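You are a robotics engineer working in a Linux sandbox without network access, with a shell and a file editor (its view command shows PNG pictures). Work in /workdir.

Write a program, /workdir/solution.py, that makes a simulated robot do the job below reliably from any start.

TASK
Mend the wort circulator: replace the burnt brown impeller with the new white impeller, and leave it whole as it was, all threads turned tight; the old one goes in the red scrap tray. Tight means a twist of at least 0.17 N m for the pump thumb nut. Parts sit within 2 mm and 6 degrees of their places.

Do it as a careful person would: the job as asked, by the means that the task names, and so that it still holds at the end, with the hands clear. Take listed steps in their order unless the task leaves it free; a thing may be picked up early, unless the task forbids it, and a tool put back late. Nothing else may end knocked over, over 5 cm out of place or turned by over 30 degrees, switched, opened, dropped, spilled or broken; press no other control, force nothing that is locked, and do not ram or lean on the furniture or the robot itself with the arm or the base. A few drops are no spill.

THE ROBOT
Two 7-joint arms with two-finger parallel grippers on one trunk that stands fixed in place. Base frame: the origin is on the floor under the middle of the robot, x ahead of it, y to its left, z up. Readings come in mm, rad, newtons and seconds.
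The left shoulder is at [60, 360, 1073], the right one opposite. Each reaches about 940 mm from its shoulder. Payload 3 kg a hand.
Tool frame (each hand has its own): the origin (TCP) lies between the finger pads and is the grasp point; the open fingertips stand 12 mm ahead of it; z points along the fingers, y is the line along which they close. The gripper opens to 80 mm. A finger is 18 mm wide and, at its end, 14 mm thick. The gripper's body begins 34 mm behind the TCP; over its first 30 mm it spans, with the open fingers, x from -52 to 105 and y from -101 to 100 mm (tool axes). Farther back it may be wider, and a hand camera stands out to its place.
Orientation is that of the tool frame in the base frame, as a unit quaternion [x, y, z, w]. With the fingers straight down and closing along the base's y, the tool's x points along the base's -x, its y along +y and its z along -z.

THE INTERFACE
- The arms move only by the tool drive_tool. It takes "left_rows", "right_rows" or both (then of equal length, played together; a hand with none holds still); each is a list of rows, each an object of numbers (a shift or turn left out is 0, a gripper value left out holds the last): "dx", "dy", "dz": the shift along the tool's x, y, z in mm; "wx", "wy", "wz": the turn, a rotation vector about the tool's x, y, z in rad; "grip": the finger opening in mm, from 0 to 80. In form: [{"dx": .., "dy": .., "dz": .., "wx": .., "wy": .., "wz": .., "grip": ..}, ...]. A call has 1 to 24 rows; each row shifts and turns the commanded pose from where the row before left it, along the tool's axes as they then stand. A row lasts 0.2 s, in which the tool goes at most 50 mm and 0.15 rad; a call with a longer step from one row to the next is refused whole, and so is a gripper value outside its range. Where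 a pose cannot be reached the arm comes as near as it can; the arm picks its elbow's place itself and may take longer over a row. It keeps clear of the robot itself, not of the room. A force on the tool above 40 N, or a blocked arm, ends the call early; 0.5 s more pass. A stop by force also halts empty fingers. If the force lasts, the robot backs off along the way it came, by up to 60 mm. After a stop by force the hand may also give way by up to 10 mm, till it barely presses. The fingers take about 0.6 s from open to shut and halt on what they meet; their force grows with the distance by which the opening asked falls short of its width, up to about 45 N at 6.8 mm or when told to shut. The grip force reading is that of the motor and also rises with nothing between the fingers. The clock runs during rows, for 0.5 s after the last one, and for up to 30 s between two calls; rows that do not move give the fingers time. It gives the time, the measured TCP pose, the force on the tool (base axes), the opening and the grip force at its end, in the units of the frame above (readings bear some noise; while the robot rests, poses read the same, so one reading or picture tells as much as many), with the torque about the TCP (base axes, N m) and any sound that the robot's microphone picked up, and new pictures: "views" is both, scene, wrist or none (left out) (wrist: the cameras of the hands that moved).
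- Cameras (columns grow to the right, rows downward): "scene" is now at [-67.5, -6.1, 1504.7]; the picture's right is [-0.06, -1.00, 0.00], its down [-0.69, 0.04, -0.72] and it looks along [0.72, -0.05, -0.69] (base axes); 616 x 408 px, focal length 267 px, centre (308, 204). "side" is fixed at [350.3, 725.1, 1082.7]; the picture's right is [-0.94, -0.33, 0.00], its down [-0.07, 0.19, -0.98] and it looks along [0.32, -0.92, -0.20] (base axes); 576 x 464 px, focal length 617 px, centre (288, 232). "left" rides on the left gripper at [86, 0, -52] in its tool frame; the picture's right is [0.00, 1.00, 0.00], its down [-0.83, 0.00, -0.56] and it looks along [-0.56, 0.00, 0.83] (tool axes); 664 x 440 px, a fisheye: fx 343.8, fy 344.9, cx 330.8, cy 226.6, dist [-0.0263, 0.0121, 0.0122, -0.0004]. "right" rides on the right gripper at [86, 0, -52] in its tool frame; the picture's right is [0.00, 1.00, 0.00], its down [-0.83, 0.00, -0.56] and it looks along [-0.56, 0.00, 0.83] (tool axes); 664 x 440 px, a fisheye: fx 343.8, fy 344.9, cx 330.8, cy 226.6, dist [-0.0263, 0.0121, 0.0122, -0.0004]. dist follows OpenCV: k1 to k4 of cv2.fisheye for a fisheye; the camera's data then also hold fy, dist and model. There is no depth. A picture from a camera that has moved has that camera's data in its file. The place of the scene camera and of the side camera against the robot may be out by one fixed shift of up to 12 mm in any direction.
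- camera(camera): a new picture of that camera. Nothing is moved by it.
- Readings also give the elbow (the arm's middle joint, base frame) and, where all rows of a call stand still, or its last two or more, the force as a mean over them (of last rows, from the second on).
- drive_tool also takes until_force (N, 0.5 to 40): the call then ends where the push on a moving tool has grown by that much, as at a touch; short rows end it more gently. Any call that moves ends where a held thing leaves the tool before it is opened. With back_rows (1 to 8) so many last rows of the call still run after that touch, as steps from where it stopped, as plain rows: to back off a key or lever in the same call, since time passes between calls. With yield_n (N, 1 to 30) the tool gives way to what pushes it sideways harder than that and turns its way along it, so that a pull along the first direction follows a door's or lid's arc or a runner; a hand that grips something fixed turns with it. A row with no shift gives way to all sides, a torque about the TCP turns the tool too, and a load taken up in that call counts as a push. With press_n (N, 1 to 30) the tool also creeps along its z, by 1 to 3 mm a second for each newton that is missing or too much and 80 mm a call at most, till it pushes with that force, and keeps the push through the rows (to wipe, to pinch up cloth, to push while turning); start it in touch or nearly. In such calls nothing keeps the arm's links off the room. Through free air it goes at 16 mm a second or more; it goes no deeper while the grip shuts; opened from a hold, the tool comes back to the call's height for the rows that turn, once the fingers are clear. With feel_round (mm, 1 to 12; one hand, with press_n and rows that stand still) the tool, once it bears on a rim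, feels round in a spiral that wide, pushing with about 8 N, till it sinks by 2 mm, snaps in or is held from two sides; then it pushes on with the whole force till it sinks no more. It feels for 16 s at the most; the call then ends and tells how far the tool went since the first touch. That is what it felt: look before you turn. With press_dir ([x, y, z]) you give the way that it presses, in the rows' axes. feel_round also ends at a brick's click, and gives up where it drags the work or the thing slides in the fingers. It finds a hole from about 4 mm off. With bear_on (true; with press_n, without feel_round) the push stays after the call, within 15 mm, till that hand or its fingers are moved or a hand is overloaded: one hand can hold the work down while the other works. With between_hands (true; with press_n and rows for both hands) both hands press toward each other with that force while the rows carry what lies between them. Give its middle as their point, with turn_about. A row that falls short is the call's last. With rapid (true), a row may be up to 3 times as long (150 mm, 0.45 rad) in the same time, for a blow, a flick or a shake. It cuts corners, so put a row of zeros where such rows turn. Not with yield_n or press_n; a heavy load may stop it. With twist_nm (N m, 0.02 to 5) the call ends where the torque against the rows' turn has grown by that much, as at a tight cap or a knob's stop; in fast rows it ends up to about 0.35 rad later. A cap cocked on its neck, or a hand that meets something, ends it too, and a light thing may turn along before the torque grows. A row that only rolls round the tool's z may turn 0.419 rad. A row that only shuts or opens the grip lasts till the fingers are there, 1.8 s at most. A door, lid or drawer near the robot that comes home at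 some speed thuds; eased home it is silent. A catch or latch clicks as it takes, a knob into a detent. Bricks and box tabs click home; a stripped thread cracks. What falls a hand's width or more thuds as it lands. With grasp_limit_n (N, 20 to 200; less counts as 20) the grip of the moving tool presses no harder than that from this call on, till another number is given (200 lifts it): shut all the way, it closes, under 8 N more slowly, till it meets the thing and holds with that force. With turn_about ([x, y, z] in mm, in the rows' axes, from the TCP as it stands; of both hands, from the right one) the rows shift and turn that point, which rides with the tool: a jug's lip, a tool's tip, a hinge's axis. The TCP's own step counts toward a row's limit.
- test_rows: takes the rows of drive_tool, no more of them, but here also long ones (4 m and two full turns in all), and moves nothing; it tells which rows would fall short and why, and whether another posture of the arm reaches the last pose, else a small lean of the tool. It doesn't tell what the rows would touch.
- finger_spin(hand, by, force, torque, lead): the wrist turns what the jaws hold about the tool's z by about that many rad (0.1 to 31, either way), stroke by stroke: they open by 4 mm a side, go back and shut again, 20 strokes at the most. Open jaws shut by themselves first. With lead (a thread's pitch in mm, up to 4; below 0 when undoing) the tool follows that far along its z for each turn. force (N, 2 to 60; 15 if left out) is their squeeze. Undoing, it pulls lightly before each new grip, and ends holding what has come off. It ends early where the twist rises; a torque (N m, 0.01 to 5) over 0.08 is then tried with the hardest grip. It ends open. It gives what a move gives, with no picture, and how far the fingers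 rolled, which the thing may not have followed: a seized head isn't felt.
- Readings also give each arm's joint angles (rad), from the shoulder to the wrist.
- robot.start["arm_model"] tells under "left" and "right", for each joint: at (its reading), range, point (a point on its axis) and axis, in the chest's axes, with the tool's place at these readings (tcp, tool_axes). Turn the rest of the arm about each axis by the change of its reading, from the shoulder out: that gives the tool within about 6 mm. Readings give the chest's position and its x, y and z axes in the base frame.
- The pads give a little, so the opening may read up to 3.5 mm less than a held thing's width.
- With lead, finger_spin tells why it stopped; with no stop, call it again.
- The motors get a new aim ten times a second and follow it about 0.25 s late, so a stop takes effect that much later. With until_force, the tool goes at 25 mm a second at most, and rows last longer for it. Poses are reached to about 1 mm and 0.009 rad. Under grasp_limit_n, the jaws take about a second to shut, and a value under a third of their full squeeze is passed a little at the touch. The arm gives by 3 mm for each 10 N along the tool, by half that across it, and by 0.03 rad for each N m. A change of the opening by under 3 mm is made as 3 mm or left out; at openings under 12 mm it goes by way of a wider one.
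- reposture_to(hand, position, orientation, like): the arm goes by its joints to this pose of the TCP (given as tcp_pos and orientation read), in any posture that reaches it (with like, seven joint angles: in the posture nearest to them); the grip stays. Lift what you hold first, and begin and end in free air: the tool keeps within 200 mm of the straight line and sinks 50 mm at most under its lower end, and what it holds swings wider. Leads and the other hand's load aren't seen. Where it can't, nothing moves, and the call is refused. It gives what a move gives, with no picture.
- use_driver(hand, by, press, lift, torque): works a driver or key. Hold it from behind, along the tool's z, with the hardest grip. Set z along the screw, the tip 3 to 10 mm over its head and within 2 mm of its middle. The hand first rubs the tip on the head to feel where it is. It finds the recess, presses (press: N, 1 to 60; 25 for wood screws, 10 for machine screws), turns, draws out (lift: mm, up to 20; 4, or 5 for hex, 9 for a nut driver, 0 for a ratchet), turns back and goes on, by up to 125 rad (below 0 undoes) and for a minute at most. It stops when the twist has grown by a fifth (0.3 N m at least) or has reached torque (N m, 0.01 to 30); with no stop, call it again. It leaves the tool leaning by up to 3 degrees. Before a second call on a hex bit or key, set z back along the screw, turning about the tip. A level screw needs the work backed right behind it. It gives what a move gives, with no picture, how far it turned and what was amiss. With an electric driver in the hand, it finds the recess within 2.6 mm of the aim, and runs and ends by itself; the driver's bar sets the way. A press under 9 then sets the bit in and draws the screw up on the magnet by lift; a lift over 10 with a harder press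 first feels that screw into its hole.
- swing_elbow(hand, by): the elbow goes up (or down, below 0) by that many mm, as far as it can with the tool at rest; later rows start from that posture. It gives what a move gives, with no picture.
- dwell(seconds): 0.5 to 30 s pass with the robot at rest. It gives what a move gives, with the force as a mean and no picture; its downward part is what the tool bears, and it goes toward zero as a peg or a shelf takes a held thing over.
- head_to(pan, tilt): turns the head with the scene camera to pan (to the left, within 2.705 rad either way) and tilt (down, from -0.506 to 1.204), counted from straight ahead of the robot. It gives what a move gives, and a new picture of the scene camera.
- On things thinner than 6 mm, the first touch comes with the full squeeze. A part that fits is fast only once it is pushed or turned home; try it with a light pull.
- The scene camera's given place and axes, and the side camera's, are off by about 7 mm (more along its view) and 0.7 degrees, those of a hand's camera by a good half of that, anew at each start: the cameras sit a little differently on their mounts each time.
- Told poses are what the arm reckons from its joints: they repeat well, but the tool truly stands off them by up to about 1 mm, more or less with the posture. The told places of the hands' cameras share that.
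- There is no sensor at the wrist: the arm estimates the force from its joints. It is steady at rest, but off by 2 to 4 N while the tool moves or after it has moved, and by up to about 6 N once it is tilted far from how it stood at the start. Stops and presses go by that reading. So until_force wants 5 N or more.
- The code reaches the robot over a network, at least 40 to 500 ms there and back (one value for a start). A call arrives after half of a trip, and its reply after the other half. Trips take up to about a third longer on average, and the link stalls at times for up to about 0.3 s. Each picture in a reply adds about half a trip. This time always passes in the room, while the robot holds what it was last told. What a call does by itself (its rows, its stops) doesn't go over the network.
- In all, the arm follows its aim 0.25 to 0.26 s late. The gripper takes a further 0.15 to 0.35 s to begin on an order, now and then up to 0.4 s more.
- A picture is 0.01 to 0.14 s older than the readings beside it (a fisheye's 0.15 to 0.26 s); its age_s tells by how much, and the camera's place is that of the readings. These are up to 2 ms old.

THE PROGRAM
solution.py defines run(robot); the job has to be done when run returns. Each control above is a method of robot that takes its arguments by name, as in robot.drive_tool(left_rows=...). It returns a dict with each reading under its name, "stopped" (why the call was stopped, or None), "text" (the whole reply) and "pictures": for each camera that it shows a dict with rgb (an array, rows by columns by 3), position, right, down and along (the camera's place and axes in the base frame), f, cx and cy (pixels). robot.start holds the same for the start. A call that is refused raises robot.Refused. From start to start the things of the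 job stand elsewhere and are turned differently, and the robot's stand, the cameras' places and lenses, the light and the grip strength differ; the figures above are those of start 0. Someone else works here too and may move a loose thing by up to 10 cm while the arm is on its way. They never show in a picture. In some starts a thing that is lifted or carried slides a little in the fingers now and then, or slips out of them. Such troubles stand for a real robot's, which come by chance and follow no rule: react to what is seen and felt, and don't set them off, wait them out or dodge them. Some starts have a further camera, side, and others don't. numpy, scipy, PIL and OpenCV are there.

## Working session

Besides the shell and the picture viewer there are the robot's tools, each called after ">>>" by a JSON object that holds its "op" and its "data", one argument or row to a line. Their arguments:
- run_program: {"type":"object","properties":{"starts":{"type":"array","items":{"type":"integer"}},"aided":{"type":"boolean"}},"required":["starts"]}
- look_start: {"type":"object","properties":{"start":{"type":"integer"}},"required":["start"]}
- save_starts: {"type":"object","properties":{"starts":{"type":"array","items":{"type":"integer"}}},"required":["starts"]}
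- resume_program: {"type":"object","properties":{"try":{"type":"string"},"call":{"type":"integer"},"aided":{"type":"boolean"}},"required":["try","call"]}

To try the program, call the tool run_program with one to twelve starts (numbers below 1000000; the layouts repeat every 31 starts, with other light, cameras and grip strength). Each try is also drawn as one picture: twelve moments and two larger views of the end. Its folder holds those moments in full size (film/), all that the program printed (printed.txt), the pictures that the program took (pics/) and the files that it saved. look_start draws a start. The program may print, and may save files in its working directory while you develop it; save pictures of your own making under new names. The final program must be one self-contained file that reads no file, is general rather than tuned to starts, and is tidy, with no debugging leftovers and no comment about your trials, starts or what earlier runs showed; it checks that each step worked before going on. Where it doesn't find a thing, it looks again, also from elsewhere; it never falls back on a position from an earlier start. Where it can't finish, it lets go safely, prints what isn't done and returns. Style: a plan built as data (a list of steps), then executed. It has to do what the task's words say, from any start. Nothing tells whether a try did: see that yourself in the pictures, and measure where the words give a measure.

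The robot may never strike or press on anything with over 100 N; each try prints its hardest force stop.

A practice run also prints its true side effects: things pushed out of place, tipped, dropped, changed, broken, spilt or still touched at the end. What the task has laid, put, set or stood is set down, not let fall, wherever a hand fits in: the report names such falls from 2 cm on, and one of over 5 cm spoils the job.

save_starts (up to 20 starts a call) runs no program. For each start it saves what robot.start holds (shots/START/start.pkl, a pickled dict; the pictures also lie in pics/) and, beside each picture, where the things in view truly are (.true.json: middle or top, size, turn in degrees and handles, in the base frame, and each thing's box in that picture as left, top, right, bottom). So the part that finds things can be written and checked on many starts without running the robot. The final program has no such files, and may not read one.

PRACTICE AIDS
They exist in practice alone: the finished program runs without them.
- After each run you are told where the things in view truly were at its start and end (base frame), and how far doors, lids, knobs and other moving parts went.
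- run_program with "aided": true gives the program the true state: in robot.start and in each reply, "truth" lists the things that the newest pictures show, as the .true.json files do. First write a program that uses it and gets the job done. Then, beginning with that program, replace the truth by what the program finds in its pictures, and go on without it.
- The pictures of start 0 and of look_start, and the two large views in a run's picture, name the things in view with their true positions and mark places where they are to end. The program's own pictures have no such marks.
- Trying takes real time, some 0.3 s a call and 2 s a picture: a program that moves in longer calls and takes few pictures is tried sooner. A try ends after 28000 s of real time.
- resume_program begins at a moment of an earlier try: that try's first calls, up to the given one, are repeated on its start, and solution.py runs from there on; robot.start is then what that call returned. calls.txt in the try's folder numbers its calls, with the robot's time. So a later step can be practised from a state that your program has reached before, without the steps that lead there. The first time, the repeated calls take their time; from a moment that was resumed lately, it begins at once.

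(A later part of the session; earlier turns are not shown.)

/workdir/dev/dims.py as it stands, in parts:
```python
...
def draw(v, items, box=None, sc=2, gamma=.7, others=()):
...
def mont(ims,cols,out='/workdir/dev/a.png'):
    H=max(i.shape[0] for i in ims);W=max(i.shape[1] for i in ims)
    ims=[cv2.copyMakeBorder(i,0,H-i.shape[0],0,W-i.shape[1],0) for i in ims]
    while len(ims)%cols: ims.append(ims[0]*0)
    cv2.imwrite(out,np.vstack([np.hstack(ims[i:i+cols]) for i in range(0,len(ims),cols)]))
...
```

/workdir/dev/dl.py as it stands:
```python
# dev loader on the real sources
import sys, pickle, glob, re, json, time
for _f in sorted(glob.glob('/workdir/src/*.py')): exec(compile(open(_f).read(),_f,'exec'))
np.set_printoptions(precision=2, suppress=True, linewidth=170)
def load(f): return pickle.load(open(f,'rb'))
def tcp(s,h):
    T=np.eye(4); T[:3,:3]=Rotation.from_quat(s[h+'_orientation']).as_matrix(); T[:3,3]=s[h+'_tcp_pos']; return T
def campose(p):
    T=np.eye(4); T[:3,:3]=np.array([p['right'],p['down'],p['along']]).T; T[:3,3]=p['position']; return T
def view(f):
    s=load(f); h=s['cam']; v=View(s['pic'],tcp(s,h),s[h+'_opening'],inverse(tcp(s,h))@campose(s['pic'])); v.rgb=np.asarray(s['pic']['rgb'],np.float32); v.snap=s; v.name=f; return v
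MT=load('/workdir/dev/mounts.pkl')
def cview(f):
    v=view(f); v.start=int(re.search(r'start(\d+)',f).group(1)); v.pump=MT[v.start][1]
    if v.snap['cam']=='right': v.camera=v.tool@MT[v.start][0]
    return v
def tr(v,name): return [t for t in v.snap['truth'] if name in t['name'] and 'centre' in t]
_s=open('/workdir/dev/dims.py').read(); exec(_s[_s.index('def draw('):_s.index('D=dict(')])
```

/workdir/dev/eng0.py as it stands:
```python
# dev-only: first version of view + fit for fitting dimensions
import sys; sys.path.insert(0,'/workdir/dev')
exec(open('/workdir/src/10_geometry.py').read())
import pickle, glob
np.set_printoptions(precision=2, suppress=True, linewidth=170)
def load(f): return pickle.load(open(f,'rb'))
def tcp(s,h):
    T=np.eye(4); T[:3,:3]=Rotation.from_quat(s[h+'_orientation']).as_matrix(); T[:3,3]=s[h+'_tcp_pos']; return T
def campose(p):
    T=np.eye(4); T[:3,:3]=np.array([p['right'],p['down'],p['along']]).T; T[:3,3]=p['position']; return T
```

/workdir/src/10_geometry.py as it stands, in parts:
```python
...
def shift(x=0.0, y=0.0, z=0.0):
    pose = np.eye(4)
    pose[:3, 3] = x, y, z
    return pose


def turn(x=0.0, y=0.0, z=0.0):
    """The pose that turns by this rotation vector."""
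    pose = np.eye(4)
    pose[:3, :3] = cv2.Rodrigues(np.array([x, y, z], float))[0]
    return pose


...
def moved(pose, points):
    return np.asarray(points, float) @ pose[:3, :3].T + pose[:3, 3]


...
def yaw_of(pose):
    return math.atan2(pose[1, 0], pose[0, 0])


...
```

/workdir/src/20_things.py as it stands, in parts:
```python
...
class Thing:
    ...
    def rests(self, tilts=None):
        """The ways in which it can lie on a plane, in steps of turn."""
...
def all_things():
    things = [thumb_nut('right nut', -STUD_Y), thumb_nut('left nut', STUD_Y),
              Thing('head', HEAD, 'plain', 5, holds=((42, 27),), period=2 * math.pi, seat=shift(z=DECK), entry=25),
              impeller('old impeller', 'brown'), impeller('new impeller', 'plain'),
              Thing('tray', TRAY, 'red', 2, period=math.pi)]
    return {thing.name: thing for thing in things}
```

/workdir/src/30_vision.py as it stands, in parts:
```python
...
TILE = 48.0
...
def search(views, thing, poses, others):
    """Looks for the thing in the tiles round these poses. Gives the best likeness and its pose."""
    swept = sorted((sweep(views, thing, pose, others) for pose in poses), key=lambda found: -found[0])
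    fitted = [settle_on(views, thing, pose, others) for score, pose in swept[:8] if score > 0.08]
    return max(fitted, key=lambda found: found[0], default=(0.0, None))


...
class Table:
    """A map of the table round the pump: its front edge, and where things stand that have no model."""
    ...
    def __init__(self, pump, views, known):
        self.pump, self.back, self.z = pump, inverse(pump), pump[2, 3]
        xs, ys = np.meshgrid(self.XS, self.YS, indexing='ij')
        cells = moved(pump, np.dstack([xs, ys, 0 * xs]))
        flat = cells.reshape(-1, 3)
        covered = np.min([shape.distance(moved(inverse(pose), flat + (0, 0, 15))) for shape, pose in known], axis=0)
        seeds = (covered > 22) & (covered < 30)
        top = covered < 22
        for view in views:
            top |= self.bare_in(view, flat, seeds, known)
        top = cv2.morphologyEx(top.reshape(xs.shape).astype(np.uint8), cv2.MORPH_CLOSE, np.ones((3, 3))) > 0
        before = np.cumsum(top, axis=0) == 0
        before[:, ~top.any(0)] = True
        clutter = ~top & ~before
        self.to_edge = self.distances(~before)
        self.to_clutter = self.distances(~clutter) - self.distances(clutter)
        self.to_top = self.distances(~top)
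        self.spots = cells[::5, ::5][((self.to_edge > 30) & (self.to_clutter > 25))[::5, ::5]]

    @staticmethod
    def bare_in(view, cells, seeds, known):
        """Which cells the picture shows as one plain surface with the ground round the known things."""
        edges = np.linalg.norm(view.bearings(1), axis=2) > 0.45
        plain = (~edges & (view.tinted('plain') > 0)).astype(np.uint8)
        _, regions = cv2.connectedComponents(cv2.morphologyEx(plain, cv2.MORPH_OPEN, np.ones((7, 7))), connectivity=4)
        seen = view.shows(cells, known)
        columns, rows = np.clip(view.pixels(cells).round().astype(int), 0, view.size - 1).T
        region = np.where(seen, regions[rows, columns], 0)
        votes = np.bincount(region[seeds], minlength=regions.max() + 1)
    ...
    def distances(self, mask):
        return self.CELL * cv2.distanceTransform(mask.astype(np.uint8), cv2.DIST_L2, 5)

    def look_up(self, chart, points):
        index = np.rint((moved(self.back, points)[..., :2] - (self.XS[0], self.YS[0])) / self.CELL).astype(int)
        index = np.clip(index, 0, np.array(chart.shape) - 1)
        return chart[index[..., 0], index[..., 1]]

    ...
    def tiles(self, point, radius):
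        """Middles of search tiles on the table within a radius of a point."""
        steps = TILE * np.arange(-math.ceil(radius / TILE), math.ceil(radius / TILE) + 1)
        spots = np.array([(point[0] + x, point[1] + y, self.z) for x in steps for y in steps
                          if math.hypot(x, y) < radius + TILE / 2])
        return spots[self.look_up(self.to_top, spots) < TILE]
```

```bash
cd /workdir; cat dev/dims.py | head -40; ls runs runs/013_start8 runs/007* runs/008* runs/009* runs/010* runs/003*; cat dev/e9.py dev/e10.py
```

```text
exec(open('/workdir/dev/eng0.py').read())
def hand_shape(opening):
    pieces=[Slab((-32,32),(-101,101),(-110,-34),'')]
    for side in (-1,1):
        y=opening/2
        pieces+= [Slab((-10,10),(side*(y-0.5),side*(y+16)),(-13,13)), Slab((-12,12),(side*(y+6),side*(y+26)),(-22,-2)), Slab((-13,13),(side*(y+12),side*(y+38)),(-36,-12))]
    return Shape(*pieces)
exec(open('/workdir/src/30_vision.py').read())
def view(f):
    s=load(f); h=s['cam']; v=View(s['pic'],tcp(s,h),s[h+'_opening']); v.snap=s; v.name=f; return v
def draw(v, items, box=None, sc=2, gamma=.7, others=()):
    x0,y0,x1,y1=box or (0,0,*v.size)
    a=cv2.resize((255*(v.rgb[y0:y1,x0:x1,::-1]/255)**gamma).astype(np.uint8),None,fx=sc,fy=sc,interpolation=cv2.INTER_CUBIC)
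    for shape,pose in items:
        _,px,n=v.outline(shape,pose,others)
        if not len(px): continue
        off,cl=v.nearest_edges(px,n,1.0)
        for (u,w),o,c in zip((px-[x0,y0]+.5)*sc-.5,off,cl):
            g=c*np.exp(-.5*o*o)
            cv2.circle(a,(int(round(u*4)),int(round(w*4))),4,(0,255,0) if g>.5 else (0,0,255),-1,cv2.LINE_AA,2)
    return a
def mont(ims,cols,out='/workdir/dev/a.png'):
    H=max(i.shape[0] for i in ims);W=max(i.shape[1] for i in ims)
    ims=[cv2.copyMakeBorder(i,0,H-i.shape[0],0,W-i.shape[1],0) for i in ims]
    while len(ims)%cols: ims.append(ims[0]*0)
    cv2.imwrite(out,np.vstack([np.hstack(ims[i:i+cols]) for i in range(0,len(ims),cols)]))
def true_pump(truth):
    nuts=[t for t in truth if t['name']=='pump thumb nut']; c=np.mean([t['centre'] for t in nuts],0)
    return shift(c[0],c[1],745)@turn(z=np.radians(nuts[0]['yaw']+90))
D=dict(bx=50,by=55,bz=5,tx=13,ty=77,tz=4,mr=41,mz=32,hr=36,lx=13,ly=66,lz=56,
 cr=36,cz=19,ex=13,ey=65,ez=6,ir=13.5,ih=10,iz=52,orad=7,ox=64,oz=10,oh=4,nr=12,nz=6,nh=3,ehole=3.5)
def base(d): return [Slab((-d['bx'],d['bx']),(-d['by'],d['by']),(0,d['bz']),'outline'),Slab((-d['tx'],d['tx']),(-d['ty'],d['ty']),(0,d['tz']),'outline'),
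   Rod(d['mr'],0,d['mz'],'top'),Rod(d['hr'],d['mz'],66,'foot sides'),Slab((-d['lx'],d['lx']),(-d['ly'],d['ly']),(d['lz'],66),'outline')]
def head(d,P=np.eye(4)): return [Rod(d['cr'],0,d['cz'],place=P),Slab((-d['ex'],d['ex']),(-d['ey'],d['ey']),(0,d['ez']),place=P),Rod(15.5,0,d['cz']+5,'',P),
   Rod(d['ir'],d['cz'],d['iz'],'top sides',P),ring(d['ih'],d['iz'],P),Rod(d['orad'],30,d['ox'],'top sides',P@shift(z=d['oz'])@turn(y=-np.pi/2)),ring(d['oh'],d['ox'],P@shift(z=d['oz'])@turn(y=-np.pi/2))]
def nut(d,P=np.eye(4)): return [Rod(d['nr'],d['nz'],16,place=P),Rod(7,0,d['nz'],'',P)]
def whole(d): return Shape(*base(d),*head(d,shift(z=66)),*nut(d,shift(0,52,72)),*nut(d,shift(0,-52,72)))

def sharp(v,S,P,others=()):
    _,px,n=v.outline(S,P,others)
runs:
003_start0
004_start0
005_start0
006_start0
007_start0
008_start0
009_start0
010_start0
011_start0
012_start0
013_start1
013_start13
013_start15
013_start19
013_start26
013_start27
013_start29
013_start3
013_start5
013_start7
013_start8
013_start9
014_start0
015_start0
016_start0

runs/003_start0:
calls.txt
film
film.png
pics
printed.txt
snap_000_a.pkl
snap_001_b.pkl
snap_002_y.pkl
snap_003_y.pkl
snap_004_y.pkl
snap_005_y.pkl
snap_006_n.pkl
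snap_007_n.pkl
snap_008_n.pkl
snap_009_n.pkl
snap_010_n.pkl
snap_011_n.pkl
snap_012_i.pkl
snap_013_i.pkl
solution.py

runs/007_start0:
calls.txt
film
film.png
pics
printed.txt
snap_000_stud.pkl
snap_001_nuthold.pkl
snap_002_nuttab.pkl
snap_003_nuttab.pkl
snap_004_n2.pkl
snap_005_nonuts.pkl
snap_006_nonuts.pkl
snap_007_nonuts.pkl
snap_008_headheld.pkl
snap_009_headheld.pkl
snap_010_headheld.pkl
snap_011_headheld.pkl
snap_012_headheld.pkl
snap_013_headheld.pkl
snap_014_headheld.pkl
snap_015_headtab.pkl
snap_016_old.pkl
snap_017_old.pkl
snap_018_old.pkl
snap_019_old.pkl
solution.py

runs/008_start0:
calls.txt
film
film.png
pics
printed.txt
snap_000_n2.pkl
snap_001_nonuts.pkl
snap_002_nonuts.pkl
snap_003_nonuts.pkl
snap_004_headheld.pkl
snap_005_headheld.pkl
snap_006_headheld.pkl
snap_007_headheld.pkl
snap_008_headheld.pkl
snap_009_headheld.pkl
snap_010_headheld.pkl
snap_011_headtab.pkl
snap_012_old.pkl
snap_013_old.pkl
snap_014_old.pkl
snap_015_old.pkl
solution.py

runs/009_start0:
calls.txt
film
film.png
pics
printed.txt
snap_000_oldheld.pkl
snap_001_oldheld.pkl
snap_002_oldheld.pkl
snap_003_intray.pkl
snap_004_empty.pkl
snap_005_empty.pkl
snap_006_empty.pkl
snap_007_new.pkl
snap_008_new.pkl
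snap_009_new.pkl
snap_010_newheld.pkl
snap_011_newheld.pkl
snap_012_newheld.pkl
snap_013_newheld.pkl
snap_014_newin.pkl
solution.py

runs/010_start0:
calls.txt
film
film.png
pics
printed.txt
snap_000_newin.pkl
snap_001_headtab.pkl
snap_002_headheld.pkl
snap_003_headon.pkl
snap_004_nutheld.pkl
snap_005_nuton.pkl
solution.py

runs/013_start8:
calls.txt
film
film.png
pics
printed.txt
snap_000_sL.pkl
snap_001_sA.pkl
snap_002_sB.pkl
snap_003_c0.pkl
snap_004_c1.pkl
snap_005_c2.pkl
snap_006_c3.pkl
snap_007_c4.pkl
snap_008_c5.pkl
snap_009_sC.pkl
snap_010_w.pkl
snap_011_w.pkl
snap_012_wh.pkl
snap_013_wh.pkl
snap_014_lost.pkl
solution.py
def run(robot):
    x = X(robot); h = 'right'
    c = np.array([695., 0, 0]); n = c+[0,-52,0]
    x.snap(h)
    for k in range(4):
        x.do(h,[{'grip':0},{},{}],'shut')
        for j in range(9):
            r=x.do(h,[{'wz':0.05},{'wz':0.05},{},{}],'turn'); x.tr('nut',n)
            if r['stopped']: print(r['text']); break
        x.do(h,[{'grip':32},{},{}],'open'); x.tr('nut',n)
        x.go(h, n+[0,0,833], down(np.pi/2+0.45))
def run(robot):
    x = X(robot); h = 'right'
    T = robot.start['truth']
    nuts = [t for t in T if t['name']=='pump thumb nut']; yaw0 = np.radians(nuts[0]['yaw']+90)
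    hd = [t for t in T if t['name']=='steel pump head'][0]
    Z = Rot.from_euler('z', yaw0).as_matrix()
    c = np.mean([t['centre'] for t in nuts],0); c[2] = 745
    P = lambda *v: c + Z@np.array(v,float)
    def ori(yaw, lean=0, roll=0):
        return Z @ Rot.from_euler('yx',[-np.radians(lean),np.radians(roll)]).as_matrix() @ down(np.radians(yaw))
    def view(h,p,R,tag):
        x.go(h,p,R,tag='redo'); x.do(h,[{}],'still'); x.cmd[h]=x.pose(h); x.snap(h,tag); x.tr('white'); x.tr('tray')
    if yaw0 > -0.3: view('left', P(-130,260,300), ori(0), 'sL')
    x.go('left',[380,420,1130],down())
    view(h,P(-130,-220,300),ori(0),'sA')
    view(h,P(-130,40,300),ori(0),'sB')
    view(h,P(-50,0,215),ori(0),'c0')
    view(h,P(-10,0,165),ori(0,20),'c1')
    view(h,P(-10,10,165),ori(-55,0,-15),'c2')
    view(h,P(-10,-10,165),ori(55,0,15),'c3')
    view(h,P(-10,-10,165),ori(110),'c4')
    view(h,P(-10,0,165),ori(0),'c5')
    def white():
        return [t for t in x.last['truth'] if t['name']=='white impeller']
    x.go(h,P(-130,0,250),ori(0)); x.snap(h,'sC')
    if not white(): view(h,P(-130,-220,300),ori(0),'sA')
    w = np.array(white()[0]['centre'])
    if np.hypot(w[0]-60,w[1]+360) > 790:
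        x.go(h,[380,-420,1130],down()); h='left'
    yaw = 0
    for rep in range(3):
        for k in range(3):
            x.go(h,[w[0],w[1],900],ori(0),grip=34); x.snap(h,'w'); x.tr('white')
            if not white(): return
            w2 = np.array(white()[0]['centre'])
            if np.linalg.norm(w2-w)<3: break
            print('MOVED',w,w2); w = w2
        q = Z.T@(w-c)
        if abs(q[1])<135 and q[0]>-70: print('too near the pump'); return
        x.go(h,[w[0],w[1],835]); x.snap(h,'w'); x.tr('white')
        w2 = np.array(white()[0]['centre'])
        if np.linalg.norm(w2-w)>3: print('MOVED late',w,w2); w=w2; x.go(h,[*x.pose(h)[0][:2],900]); continue
        x.go(h,[w[0],w[1],802],until_force=8,step=5); x.do(h,[{'grip':0},{},{}],'shut'); x.tr('white'); x.snap(h,'wh')
        def rel():
            t=white()[0]; print('   REL',np.array(t['centre'])-x.pose(h)[0],t['yaw'],t['tilt'],x.last[h+'_opening'])
        rel()
        x.go(h,[w[0],w[1],900]); rel()
        for k in range(2):
            x.go(h,P(-110,q[1]-100 if q[1]<0 else q[1]+30,155)); rel()
            x.go(h,P(-110,0,155)); rel()
            x.go(h,[w[0],w[1],900]); rel()
        x.snap(h,'wh')
        if x.last[h+'_opening']<10: print('LOST'); x.go(h,P(-130,q[1],250),grip=80); x.snap(h,'lost'); x.tr('white'); return
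        x.go(h,[w[0],w[1],820]); x.go(h,[w[0],w[1],795],until_force=6,step=2); x.do(h,[{'grip':34},{}]); x.tr('white')
        x.go(h,[w[0],w[1],900]); x.go(h,P(-110,0,200)); w = np.array(white()[0]['centre'])
```

View /workdir/start0/pics/000_scene.png

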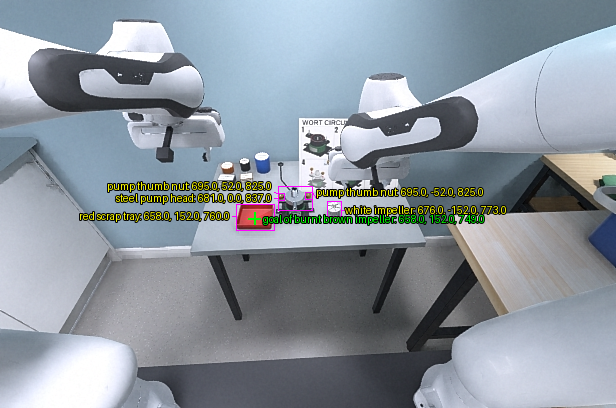

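```bash
cd /workdir; cat > dev/t2.py <<'E'
exec(open('/workdir/dev/dl.py').read())
import sys
sts=[int(a) for a in sys.argv[1:]] or [1,3,5,7,8,9,13,15,19,26,27,29]
ims=[]
for st in sts:
    fs=sorted(glob.glob('runs/013_start%d/snap_*.pkl'%st))
    vs=[cview(f) for f in fs if re.search('_(s[ABC]|c\d).pkl',f)]
    P=vs[0].pump
    known=[(WHOLE_PUMP,P)]
    t0=time.time()
    tb=Table(P,vs,known)
    t1=time.time()
    th=all_things()
    res={}
    for name,key in (('tray','tray'),('new impeller','white')):
        T=th[name]; t2=time.time()
        tiles=tb.tiles(moved(P,(-50,0,0)),380)
        poses=[shift(*s)@turn(z=yaw_of(P))@r for s in tiles for r in T.rests((0,))]
        a,pose=search(vs[:3],T,poses,known)
        t=[x for v in vs for x in tr(v,key)]
        print(st,name,len(poses),'%.2f'%a,None if pose is None else (pose[:3,3], round(np.degrees(yaw_of(pose)))),(t[0]['centre'],t[0]['yaw']) if t else None,'%.1fs'%(time.time()-t2))
        if pose is not None: known=known+[(T.shape,pose)]
    tb=Table(P,vs,known)
    im=np.dstack([(tb.to_clutter>0)*200,(tb.to_edge>0)*120,(tb.to_top==0)*255]).astype(np.uint8)[::-1,::-1]
    ims.append(cv2.resize(im,None,fx=2,fy=2,interpolation=cv2.INTER_NEAREST))
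    print('table %.1fs'%(t1-t0),len(tb.spots))
mont(ims,3)
E
python3 dev/t2.py
```

```text
1 tray 4814 0.77 (array([723.39,  81.86, 745.87]), 47) ([722.0, 80.0, 760.0], -132.0) 7.4s
1 new impeller 166 0.74 (array([ 667.96, -239.13,  745.83]), 0) ([668.0, -240.0, 773.0], -69.0) 1.3s
table 0.4s 570
3 tray 3799 0.49 (array([787.2 , 121.12, 744.32]), 55) ([807.0, 148.0, 760.0], -125.0) 6.2s
3 new impeller 131 0.79 (array([ 686.45, -220.8 ,  744.18]), 0) ([686.0, -221.0, 773.0], -169.0) 1.2s
table 0.3s 424
5 tray 5191 0.48 (array([ 593.84, -297.15,  744.48]), -18) ([589.0, -285.0, 760.0], -109.0) 7.3s
5 new impeller 179 0.61 (array([ 542.63, -556.3 ,  744.51]), -45) ([543.0, -557.0, 773.0], -73.0) 1.3s
table 0.3s 592
7 tray 5655 0.83 (array([695.27, 215.76, 745.23]), 62) ([696.0, 214.0, 760.0], -117.0) 7.8s
7 new impeller 195 0.74 (array([591.57,  12.11, 745.03]), 0) ([592.0, 12.0, 773.0], -33.0) 1.4s
table 0.3s 613
8 tray 5626 0.57 (array([748.56, 259.02, 746.11]), 14) ([744.0, 245.0, 760.0], -76.0) 7.4s
8 new impeller 194 0.71 (array([ 764.03, -321.82,  745.87]), 0) ([764.0, -324.0, 773.0], -120.0) 1.4s
table 0.4s 593
9 tray 5191 0.53 (array([714.28, 156.64, 744.65]), 78) ([726.0, 163.0, 760.0], 168.0) 7.3s
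9 new impeller 179 0.80 (array([578.13, -49.95, 744.63]), 0) ([579.0, -50.0, 773.0], -157.0) 1.4s
table 0.3s 417
13 tray 4524 0.83 (array([826.57, 157.51, 744.95]), 93) ([827.0, 157.0, 760.0], -87.0) 6.5s
13 new impeller 156 0.70 (array([ 768.  , -247.05,  745.09]), 0) ([768.0, -247.0, 773.0], 116.0) 1.2s
table 0.3s 549
15 tray 4959 0.77 (array([ 699.38, -353.25,  744.32]), 32) ([699.0, -355.0, 760.0], -148.0) 7.8s
15 new impeller 171 0.77 (array([ 352.67, -530.2 ,  744.52]), -45) ([352.0, -530.0, 773.0], 13.0) 1.4s
table 0.3s 547
19 tray 5423 0.75 (array([717.75, 273.04, 745.08]), 86) ([717.0, 271.0, 760.0], -94.0) 7.0s
19 new impeller 187 0.70 (array([694.  , 140.17, 745.41]), 0) ([694.0, 140.0, 773.0], 2.0) 1.4s
table 0.3s 610
26 tray 4814 0.84 (array([742.51, 252.97, 745.15]), 108) ([743.0, 251.0, 760.0], -73.0) 7.3s
26 new impeller 166 0.69 (array([740.75, 118.46, 745.4 ]), 0) ([741.0, 118.0, 773.0], 54.0) 1.4s
table 0.4s 482
27 tray 5365 0.75 (array([ 685.07, -231.14,  745.12]), 64) ([685.0, -232.0, 760.0], -115.0) 7.2s
27 new impeller 185 0.74 (array([ 456.18, -347.  ,  744.98]), -45) ([456.0, -348.0, 773.0], 149.0) 1.4s
table 0.3s 672
29 tray 4814 0.43 (array([824.  , 161.11, 745.11]), 75) ([849.0, 153.0, 760.0], -105.0) 6.6s
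29 new impeller 166 0.77 (array([ 816.98, -273.89,  745.09]), 0) ([817.0, -274.0, 773.0], 48.0) 1.3s
table 0.4s 489/workdir/dev/t2.py:7: SyntaxWarning: invalid escape sequence '\d'
  vs=[cview(f) for f in fs if re.search('_(s[ABC]|c\d).pkl',f)]
```

```bash
cd /workdir; cat > dev/t3.py <<'E'
exec(open('/workdir/dev/dl.py').read())
for st in range(31):
    T=[]
    for f in glob.glob('shots/%d/pics/*.true.json'%st):
        j=json.load(open(f)); T+=j if isinstance(j,list) else j.get('things',j)
    t=[t for t in T if 'tray' in t['name'] and 'centre' in t][0]
    print(st,{k:v for k,v in t.items() if k not in('box','name')})
E
python3 dev/t3.py
```

```text
0 {'centre': [658.0, 152.0, 760.0], 'size': [110.0, 130.0, 30.0], 'yaw': -3.0, 'tilt': 0, 'foot_top_z': [745.0, 775.0]}
1 {'centre': [722.0, 80.0, 760.0], 'size': [110.0, 130.0, 30.0], 'yaw': -132.0, 'tilt': 0, 'foot_top_z': [745.0, 775.0]}
2 {'centre': [637.0, 127.0, 760.0], 'size': [110.0, 130.0, 30.0], 'yaw': -96.0, 'tilt': 0, 'foot_top_z': [745.0, 775.0]}
3 {'centre': [807.0, 148.0, 760.0], 'size': [110.0, 130.0, 30.0], 'yaw': -125.0, 'tilt': 0, 'foot_top_z': [745.0, 775.0]}Traceback (most recent call last):
  File "/workdir/dev/t3.py", line 6, in <module>
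    t=[t for t in T if 'tray' in t['name'] and 'centre' in t][0]
      ~~~~~~~~~~~~~~~~~~~~~~~~~~~~~~~~~~~~~~~~~~~~~~~~~~~~~~~^^^
IndexError: list index out of range
```

View /workdir/dev/a.png

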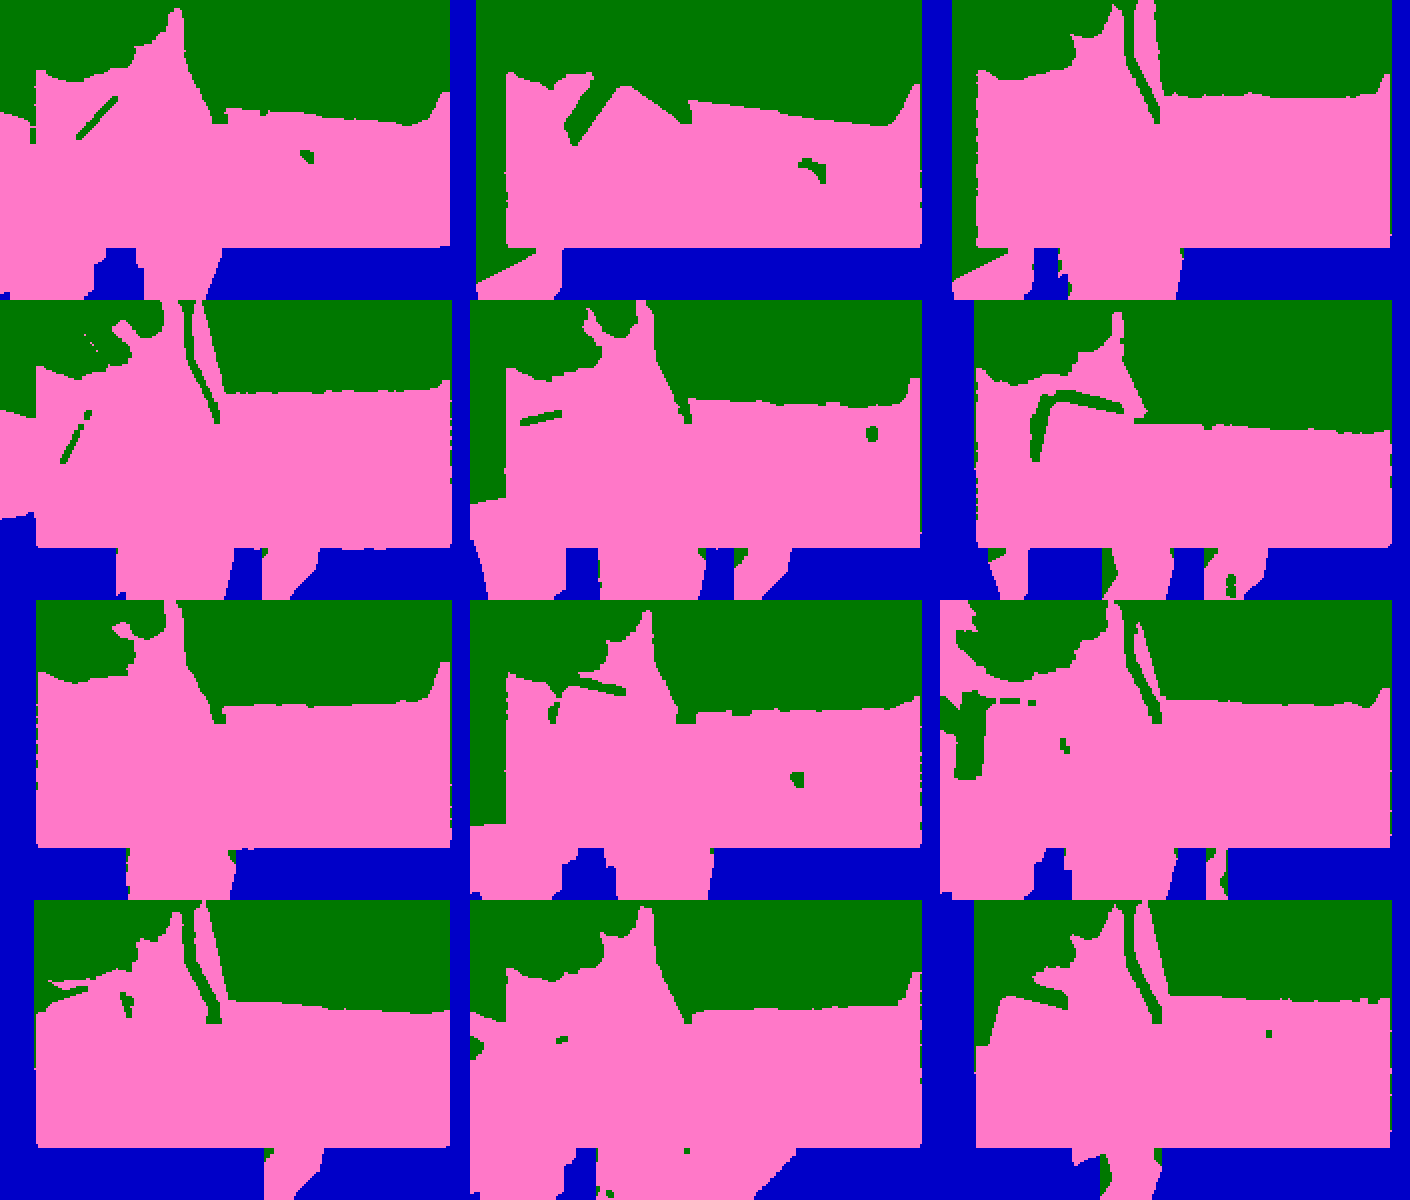

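```bash
cd /workdir; cat > dev/t4.py <<'E'
exec(open('/workdir/dev/dl.py').read())
ims=[]
for st in (3,5,9,29):
    fs=sorted(glob.glob('runs/013_start%d/snap_*.pkl'%st))
    vs=[cview(f) for f in fs if re.search(r'_(s[ABC]|c\d).pkl',f)]
    t=[x for v in vs for x in tr(v,'tray')][0]
    pose=shift(*t['centre'][:2],745)@turn(z=np.radians(t['yaw']))
    for v in vs[1:3]:
        ims.append(draw(v,[(TRAY,pose)],None,1))
mont(ims,2)
E
python3 dev/t4.py
```

```text
(no output)
```

View /workdir/dev/a.png

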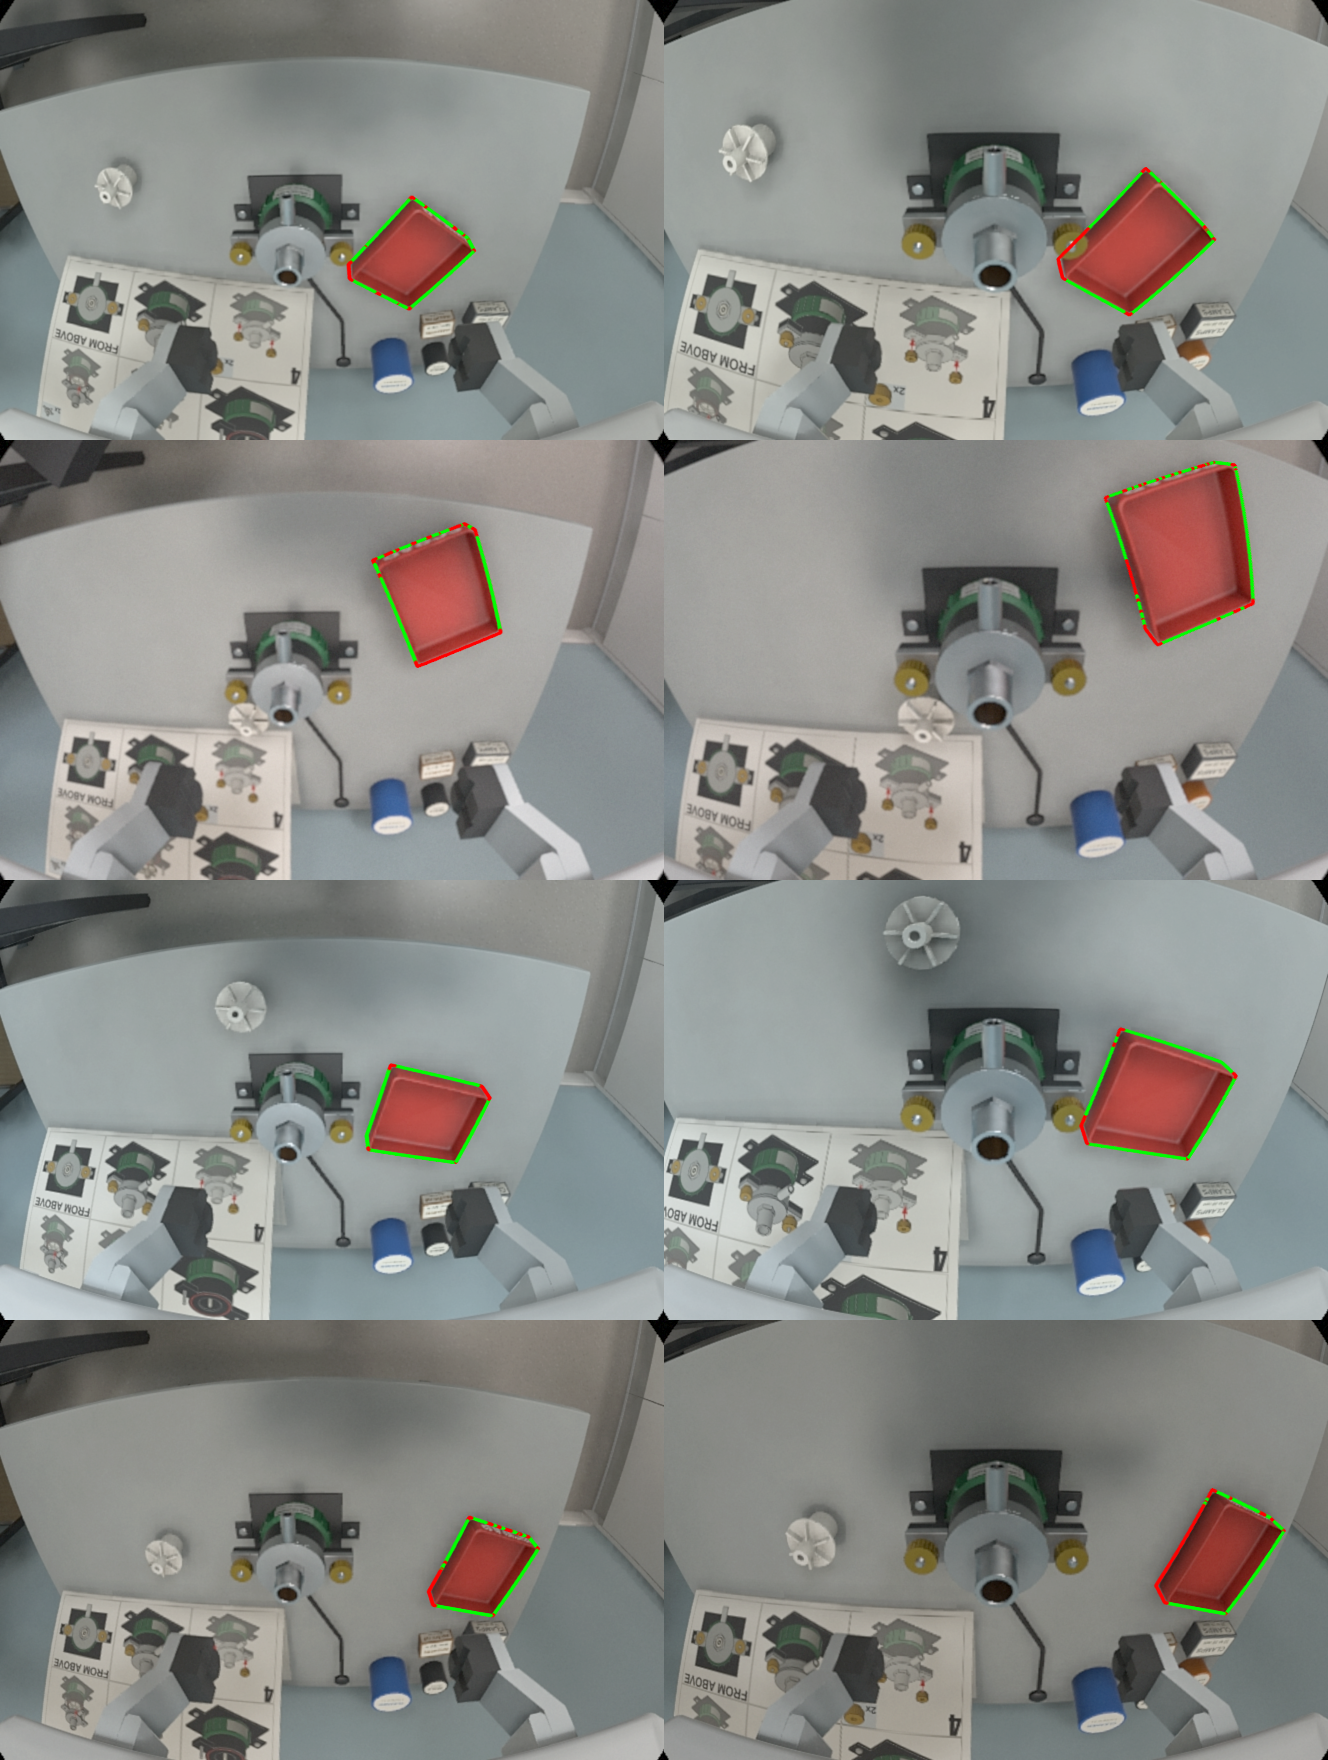

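```bash
cd /workdir; python3 - <<'E'
import re
s=open('src/30_vision.py').read()
old=s[s.index("        top = cv2.morphologyEx(top.reshape"):s.index("    @staticmethod\n    def bare_in")]
new='''        top = cv2.morphologyEx(top.reshape(xs.shape).astype(np.uint8), cv2.MORPH_CLOSE, np.ones((5, 5))) > 0
        fronts = top.argmax(0)
        before = xs < self.XS[np.convolve(np.bincount(fronts[fronts > 0], minlength=3), (1, 1, 1), 'same').argmax()]
        top &= ~before
        clutter = ~top & ~before
        self.to_edge = self.distances(~before)
        self.to_clutter = self.distances(~clutter) - self.distances(clutter)
        self.to_top = self.distances(~top)
        self.spots = cells[::5, ::5][((self.to_edge > 35) & (self.to_clutter > 25) & (xs < 40))[::5, ::5]]

'''
s=s.replace(old,new).replace("return spots[self.look_up(self.to_top, spots) < TILE]","return spots[self.look_up(self.to_top, spots) < 2 * TILE]")
open('src/30_vision.py','w').write(s)
E
cat > dev/t3.py <<'E'
exec(open('/workdir/dev/dl.py').read())
for st in range(31):
    T=[]
    s=load('shots/%d/start.pkl'%st)
    if st==0: print([k for k in s]); print(s['arm_model']['right'].keys() if isinstance(s['arm_model']['right'],dict) else s['arm_model']['right'][0])
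    for f in glob.glob('shots/%d/pics/*.true.json'%st):
        j=json.load(open(f)); T+=j if isinstance(j,list) else j.get('things',j)
    n=np.unique(np.array([t['centre'] for t in T if 'nut' in t['name']]),axis=0)
    print(st,[v for k,v in s.items() if 'chest' in k][0] if st<3 else '',n.mean(0),'R %.0f L %.0f'%(max(np.hypot(*(n[:,:2]-(60,-360)).T)),max(np.hypot(*(n[:,:2]-(60,360)).T))),'side' in s['pictures'])
E
python3 dev/t3.py; sed -i "s/re.search('_/re.search(r'_/" dev/t2.py; python3 dev/t2.py 3 5 8 9 29 15 | grep -v impeller
```

```text
['stopped', 'text', 'clock', 'left_tcp_pos', 'left_orientation', 'left_contact_force', 'left_ft_torque', 'left_opening', 'left_finger_force', 'left_joint angles', 'left_elbow', 'right_tcp_pos', 'right_orientation', 'right_contact_force', 'right_ft_torque', 'right_opening', 'right_finger_force', 'right_joint angles', 'right_elbow', 'chest position', 'chest axes', 'head pan, tilt', 'pictures', 'arm_model']
dict_keys(['at', 'range', 'point', 'axis', 'slides', 'tcp', 'tool_axes'])
0 [0.0, 0.1, 1073.1] [695.   0. 825.] R 757 L 757 True
1 [-0.1, -0.0, 1073.1] [ 695. -100.  825.] R 708 L 816 True
2 [-0.1, 0.0, 1072.9] [695. -50. 825.] R 731 L 785 True
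3  [745.   0. 825.] R 799 L 799 True
4  [695.   0. 825.] R 757 L 757 True
5  [ 527. -456.  825.] R 507 L 955 True
6  [695. -50. 825.] R 731 L 785 True
7  [695.   0. 825.] R 757 L 757 True
8  [745.   0. 825.] R 799 L 799 True
9  [695.   0. 825.] R 757 L 757 True
10  [ 745. -100.  825.] R 753 L 855 True
11  [ 695. -100.  825.] R 708 L 816 True
12  [745.   0. 825.] R 799 L 799 True
13  [745.   0. 825.] R 799 L 799 True
14  [ 695. -100.  825.] R 708 L 816 True
15  [ 527. -456.  825.] R 507 L 955 True
16  [ 562. -421.  825.] R 540 L 941 True
17  [745.   0. 825.] R 799 L 799 True
18  [745.   0. 825.] R 799 L 799 True
19  [695.   0. 825.] R 757 L 757 True
20  [ 695. -100.  825.] R 708 L 816 True
21  [695.   0. 825.] R 757 L 757 True
22  [ 695. -100.  825.] R 708 L 816 True
23  [695.   0. 825.] R 757 L 757 True
24  [ 695. -100.  825.] R 708 L 816 True
25  [745.   0. 825.] R 799 L 799 True
26  [695.   0. 825.] R 757 L 757 True
27  [ 562.  -420.5  825. ] R 540 L 940 True
28  [745. -50. 825.] R 775 L 826 True
29  [ 795. -100.  825.] R 798 L 896 True
30  [745. -50. 825.] R 775 L 826 True
3 tray 4582 0.84 (array([807.01, 149.52, 744.18]), 55) ([807.0, 148.0, 760.0], -125.0) 8.8s
table 0.4s 342
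5 tray 4988 0.66 (array([ 588.17, -284.48,  744.37]), 72) ([589.0, -285.0, 760.0], -109.0) 8.2s
table 0.3s 346
8 tray 4988 0.80 (array([742.39, 247.07, 745.81]), 104) ([744.0, 245.0, 760.0], -76.0) 8.4s
table 0.4s 358
9 tray 4814 0.87 (array([726.77, 163.77, 744.29]), 168) ([726.0, 163.0, 760.0], 168.0) 8.3s
table 0.4s 356
29 tray 5075 0.80 (array([849.22, 154.77, 744.96]), 76) ([849.0, 153.0, 760.0], -105.0) 8.8s
table 0.4s 349
15 tray 4930 0.77 (array([ 699.38, -353.25,  744.32]), 32) ([699.0, -355.0, 760.0], -148.0) 8.7s
table 0.4s 349
```

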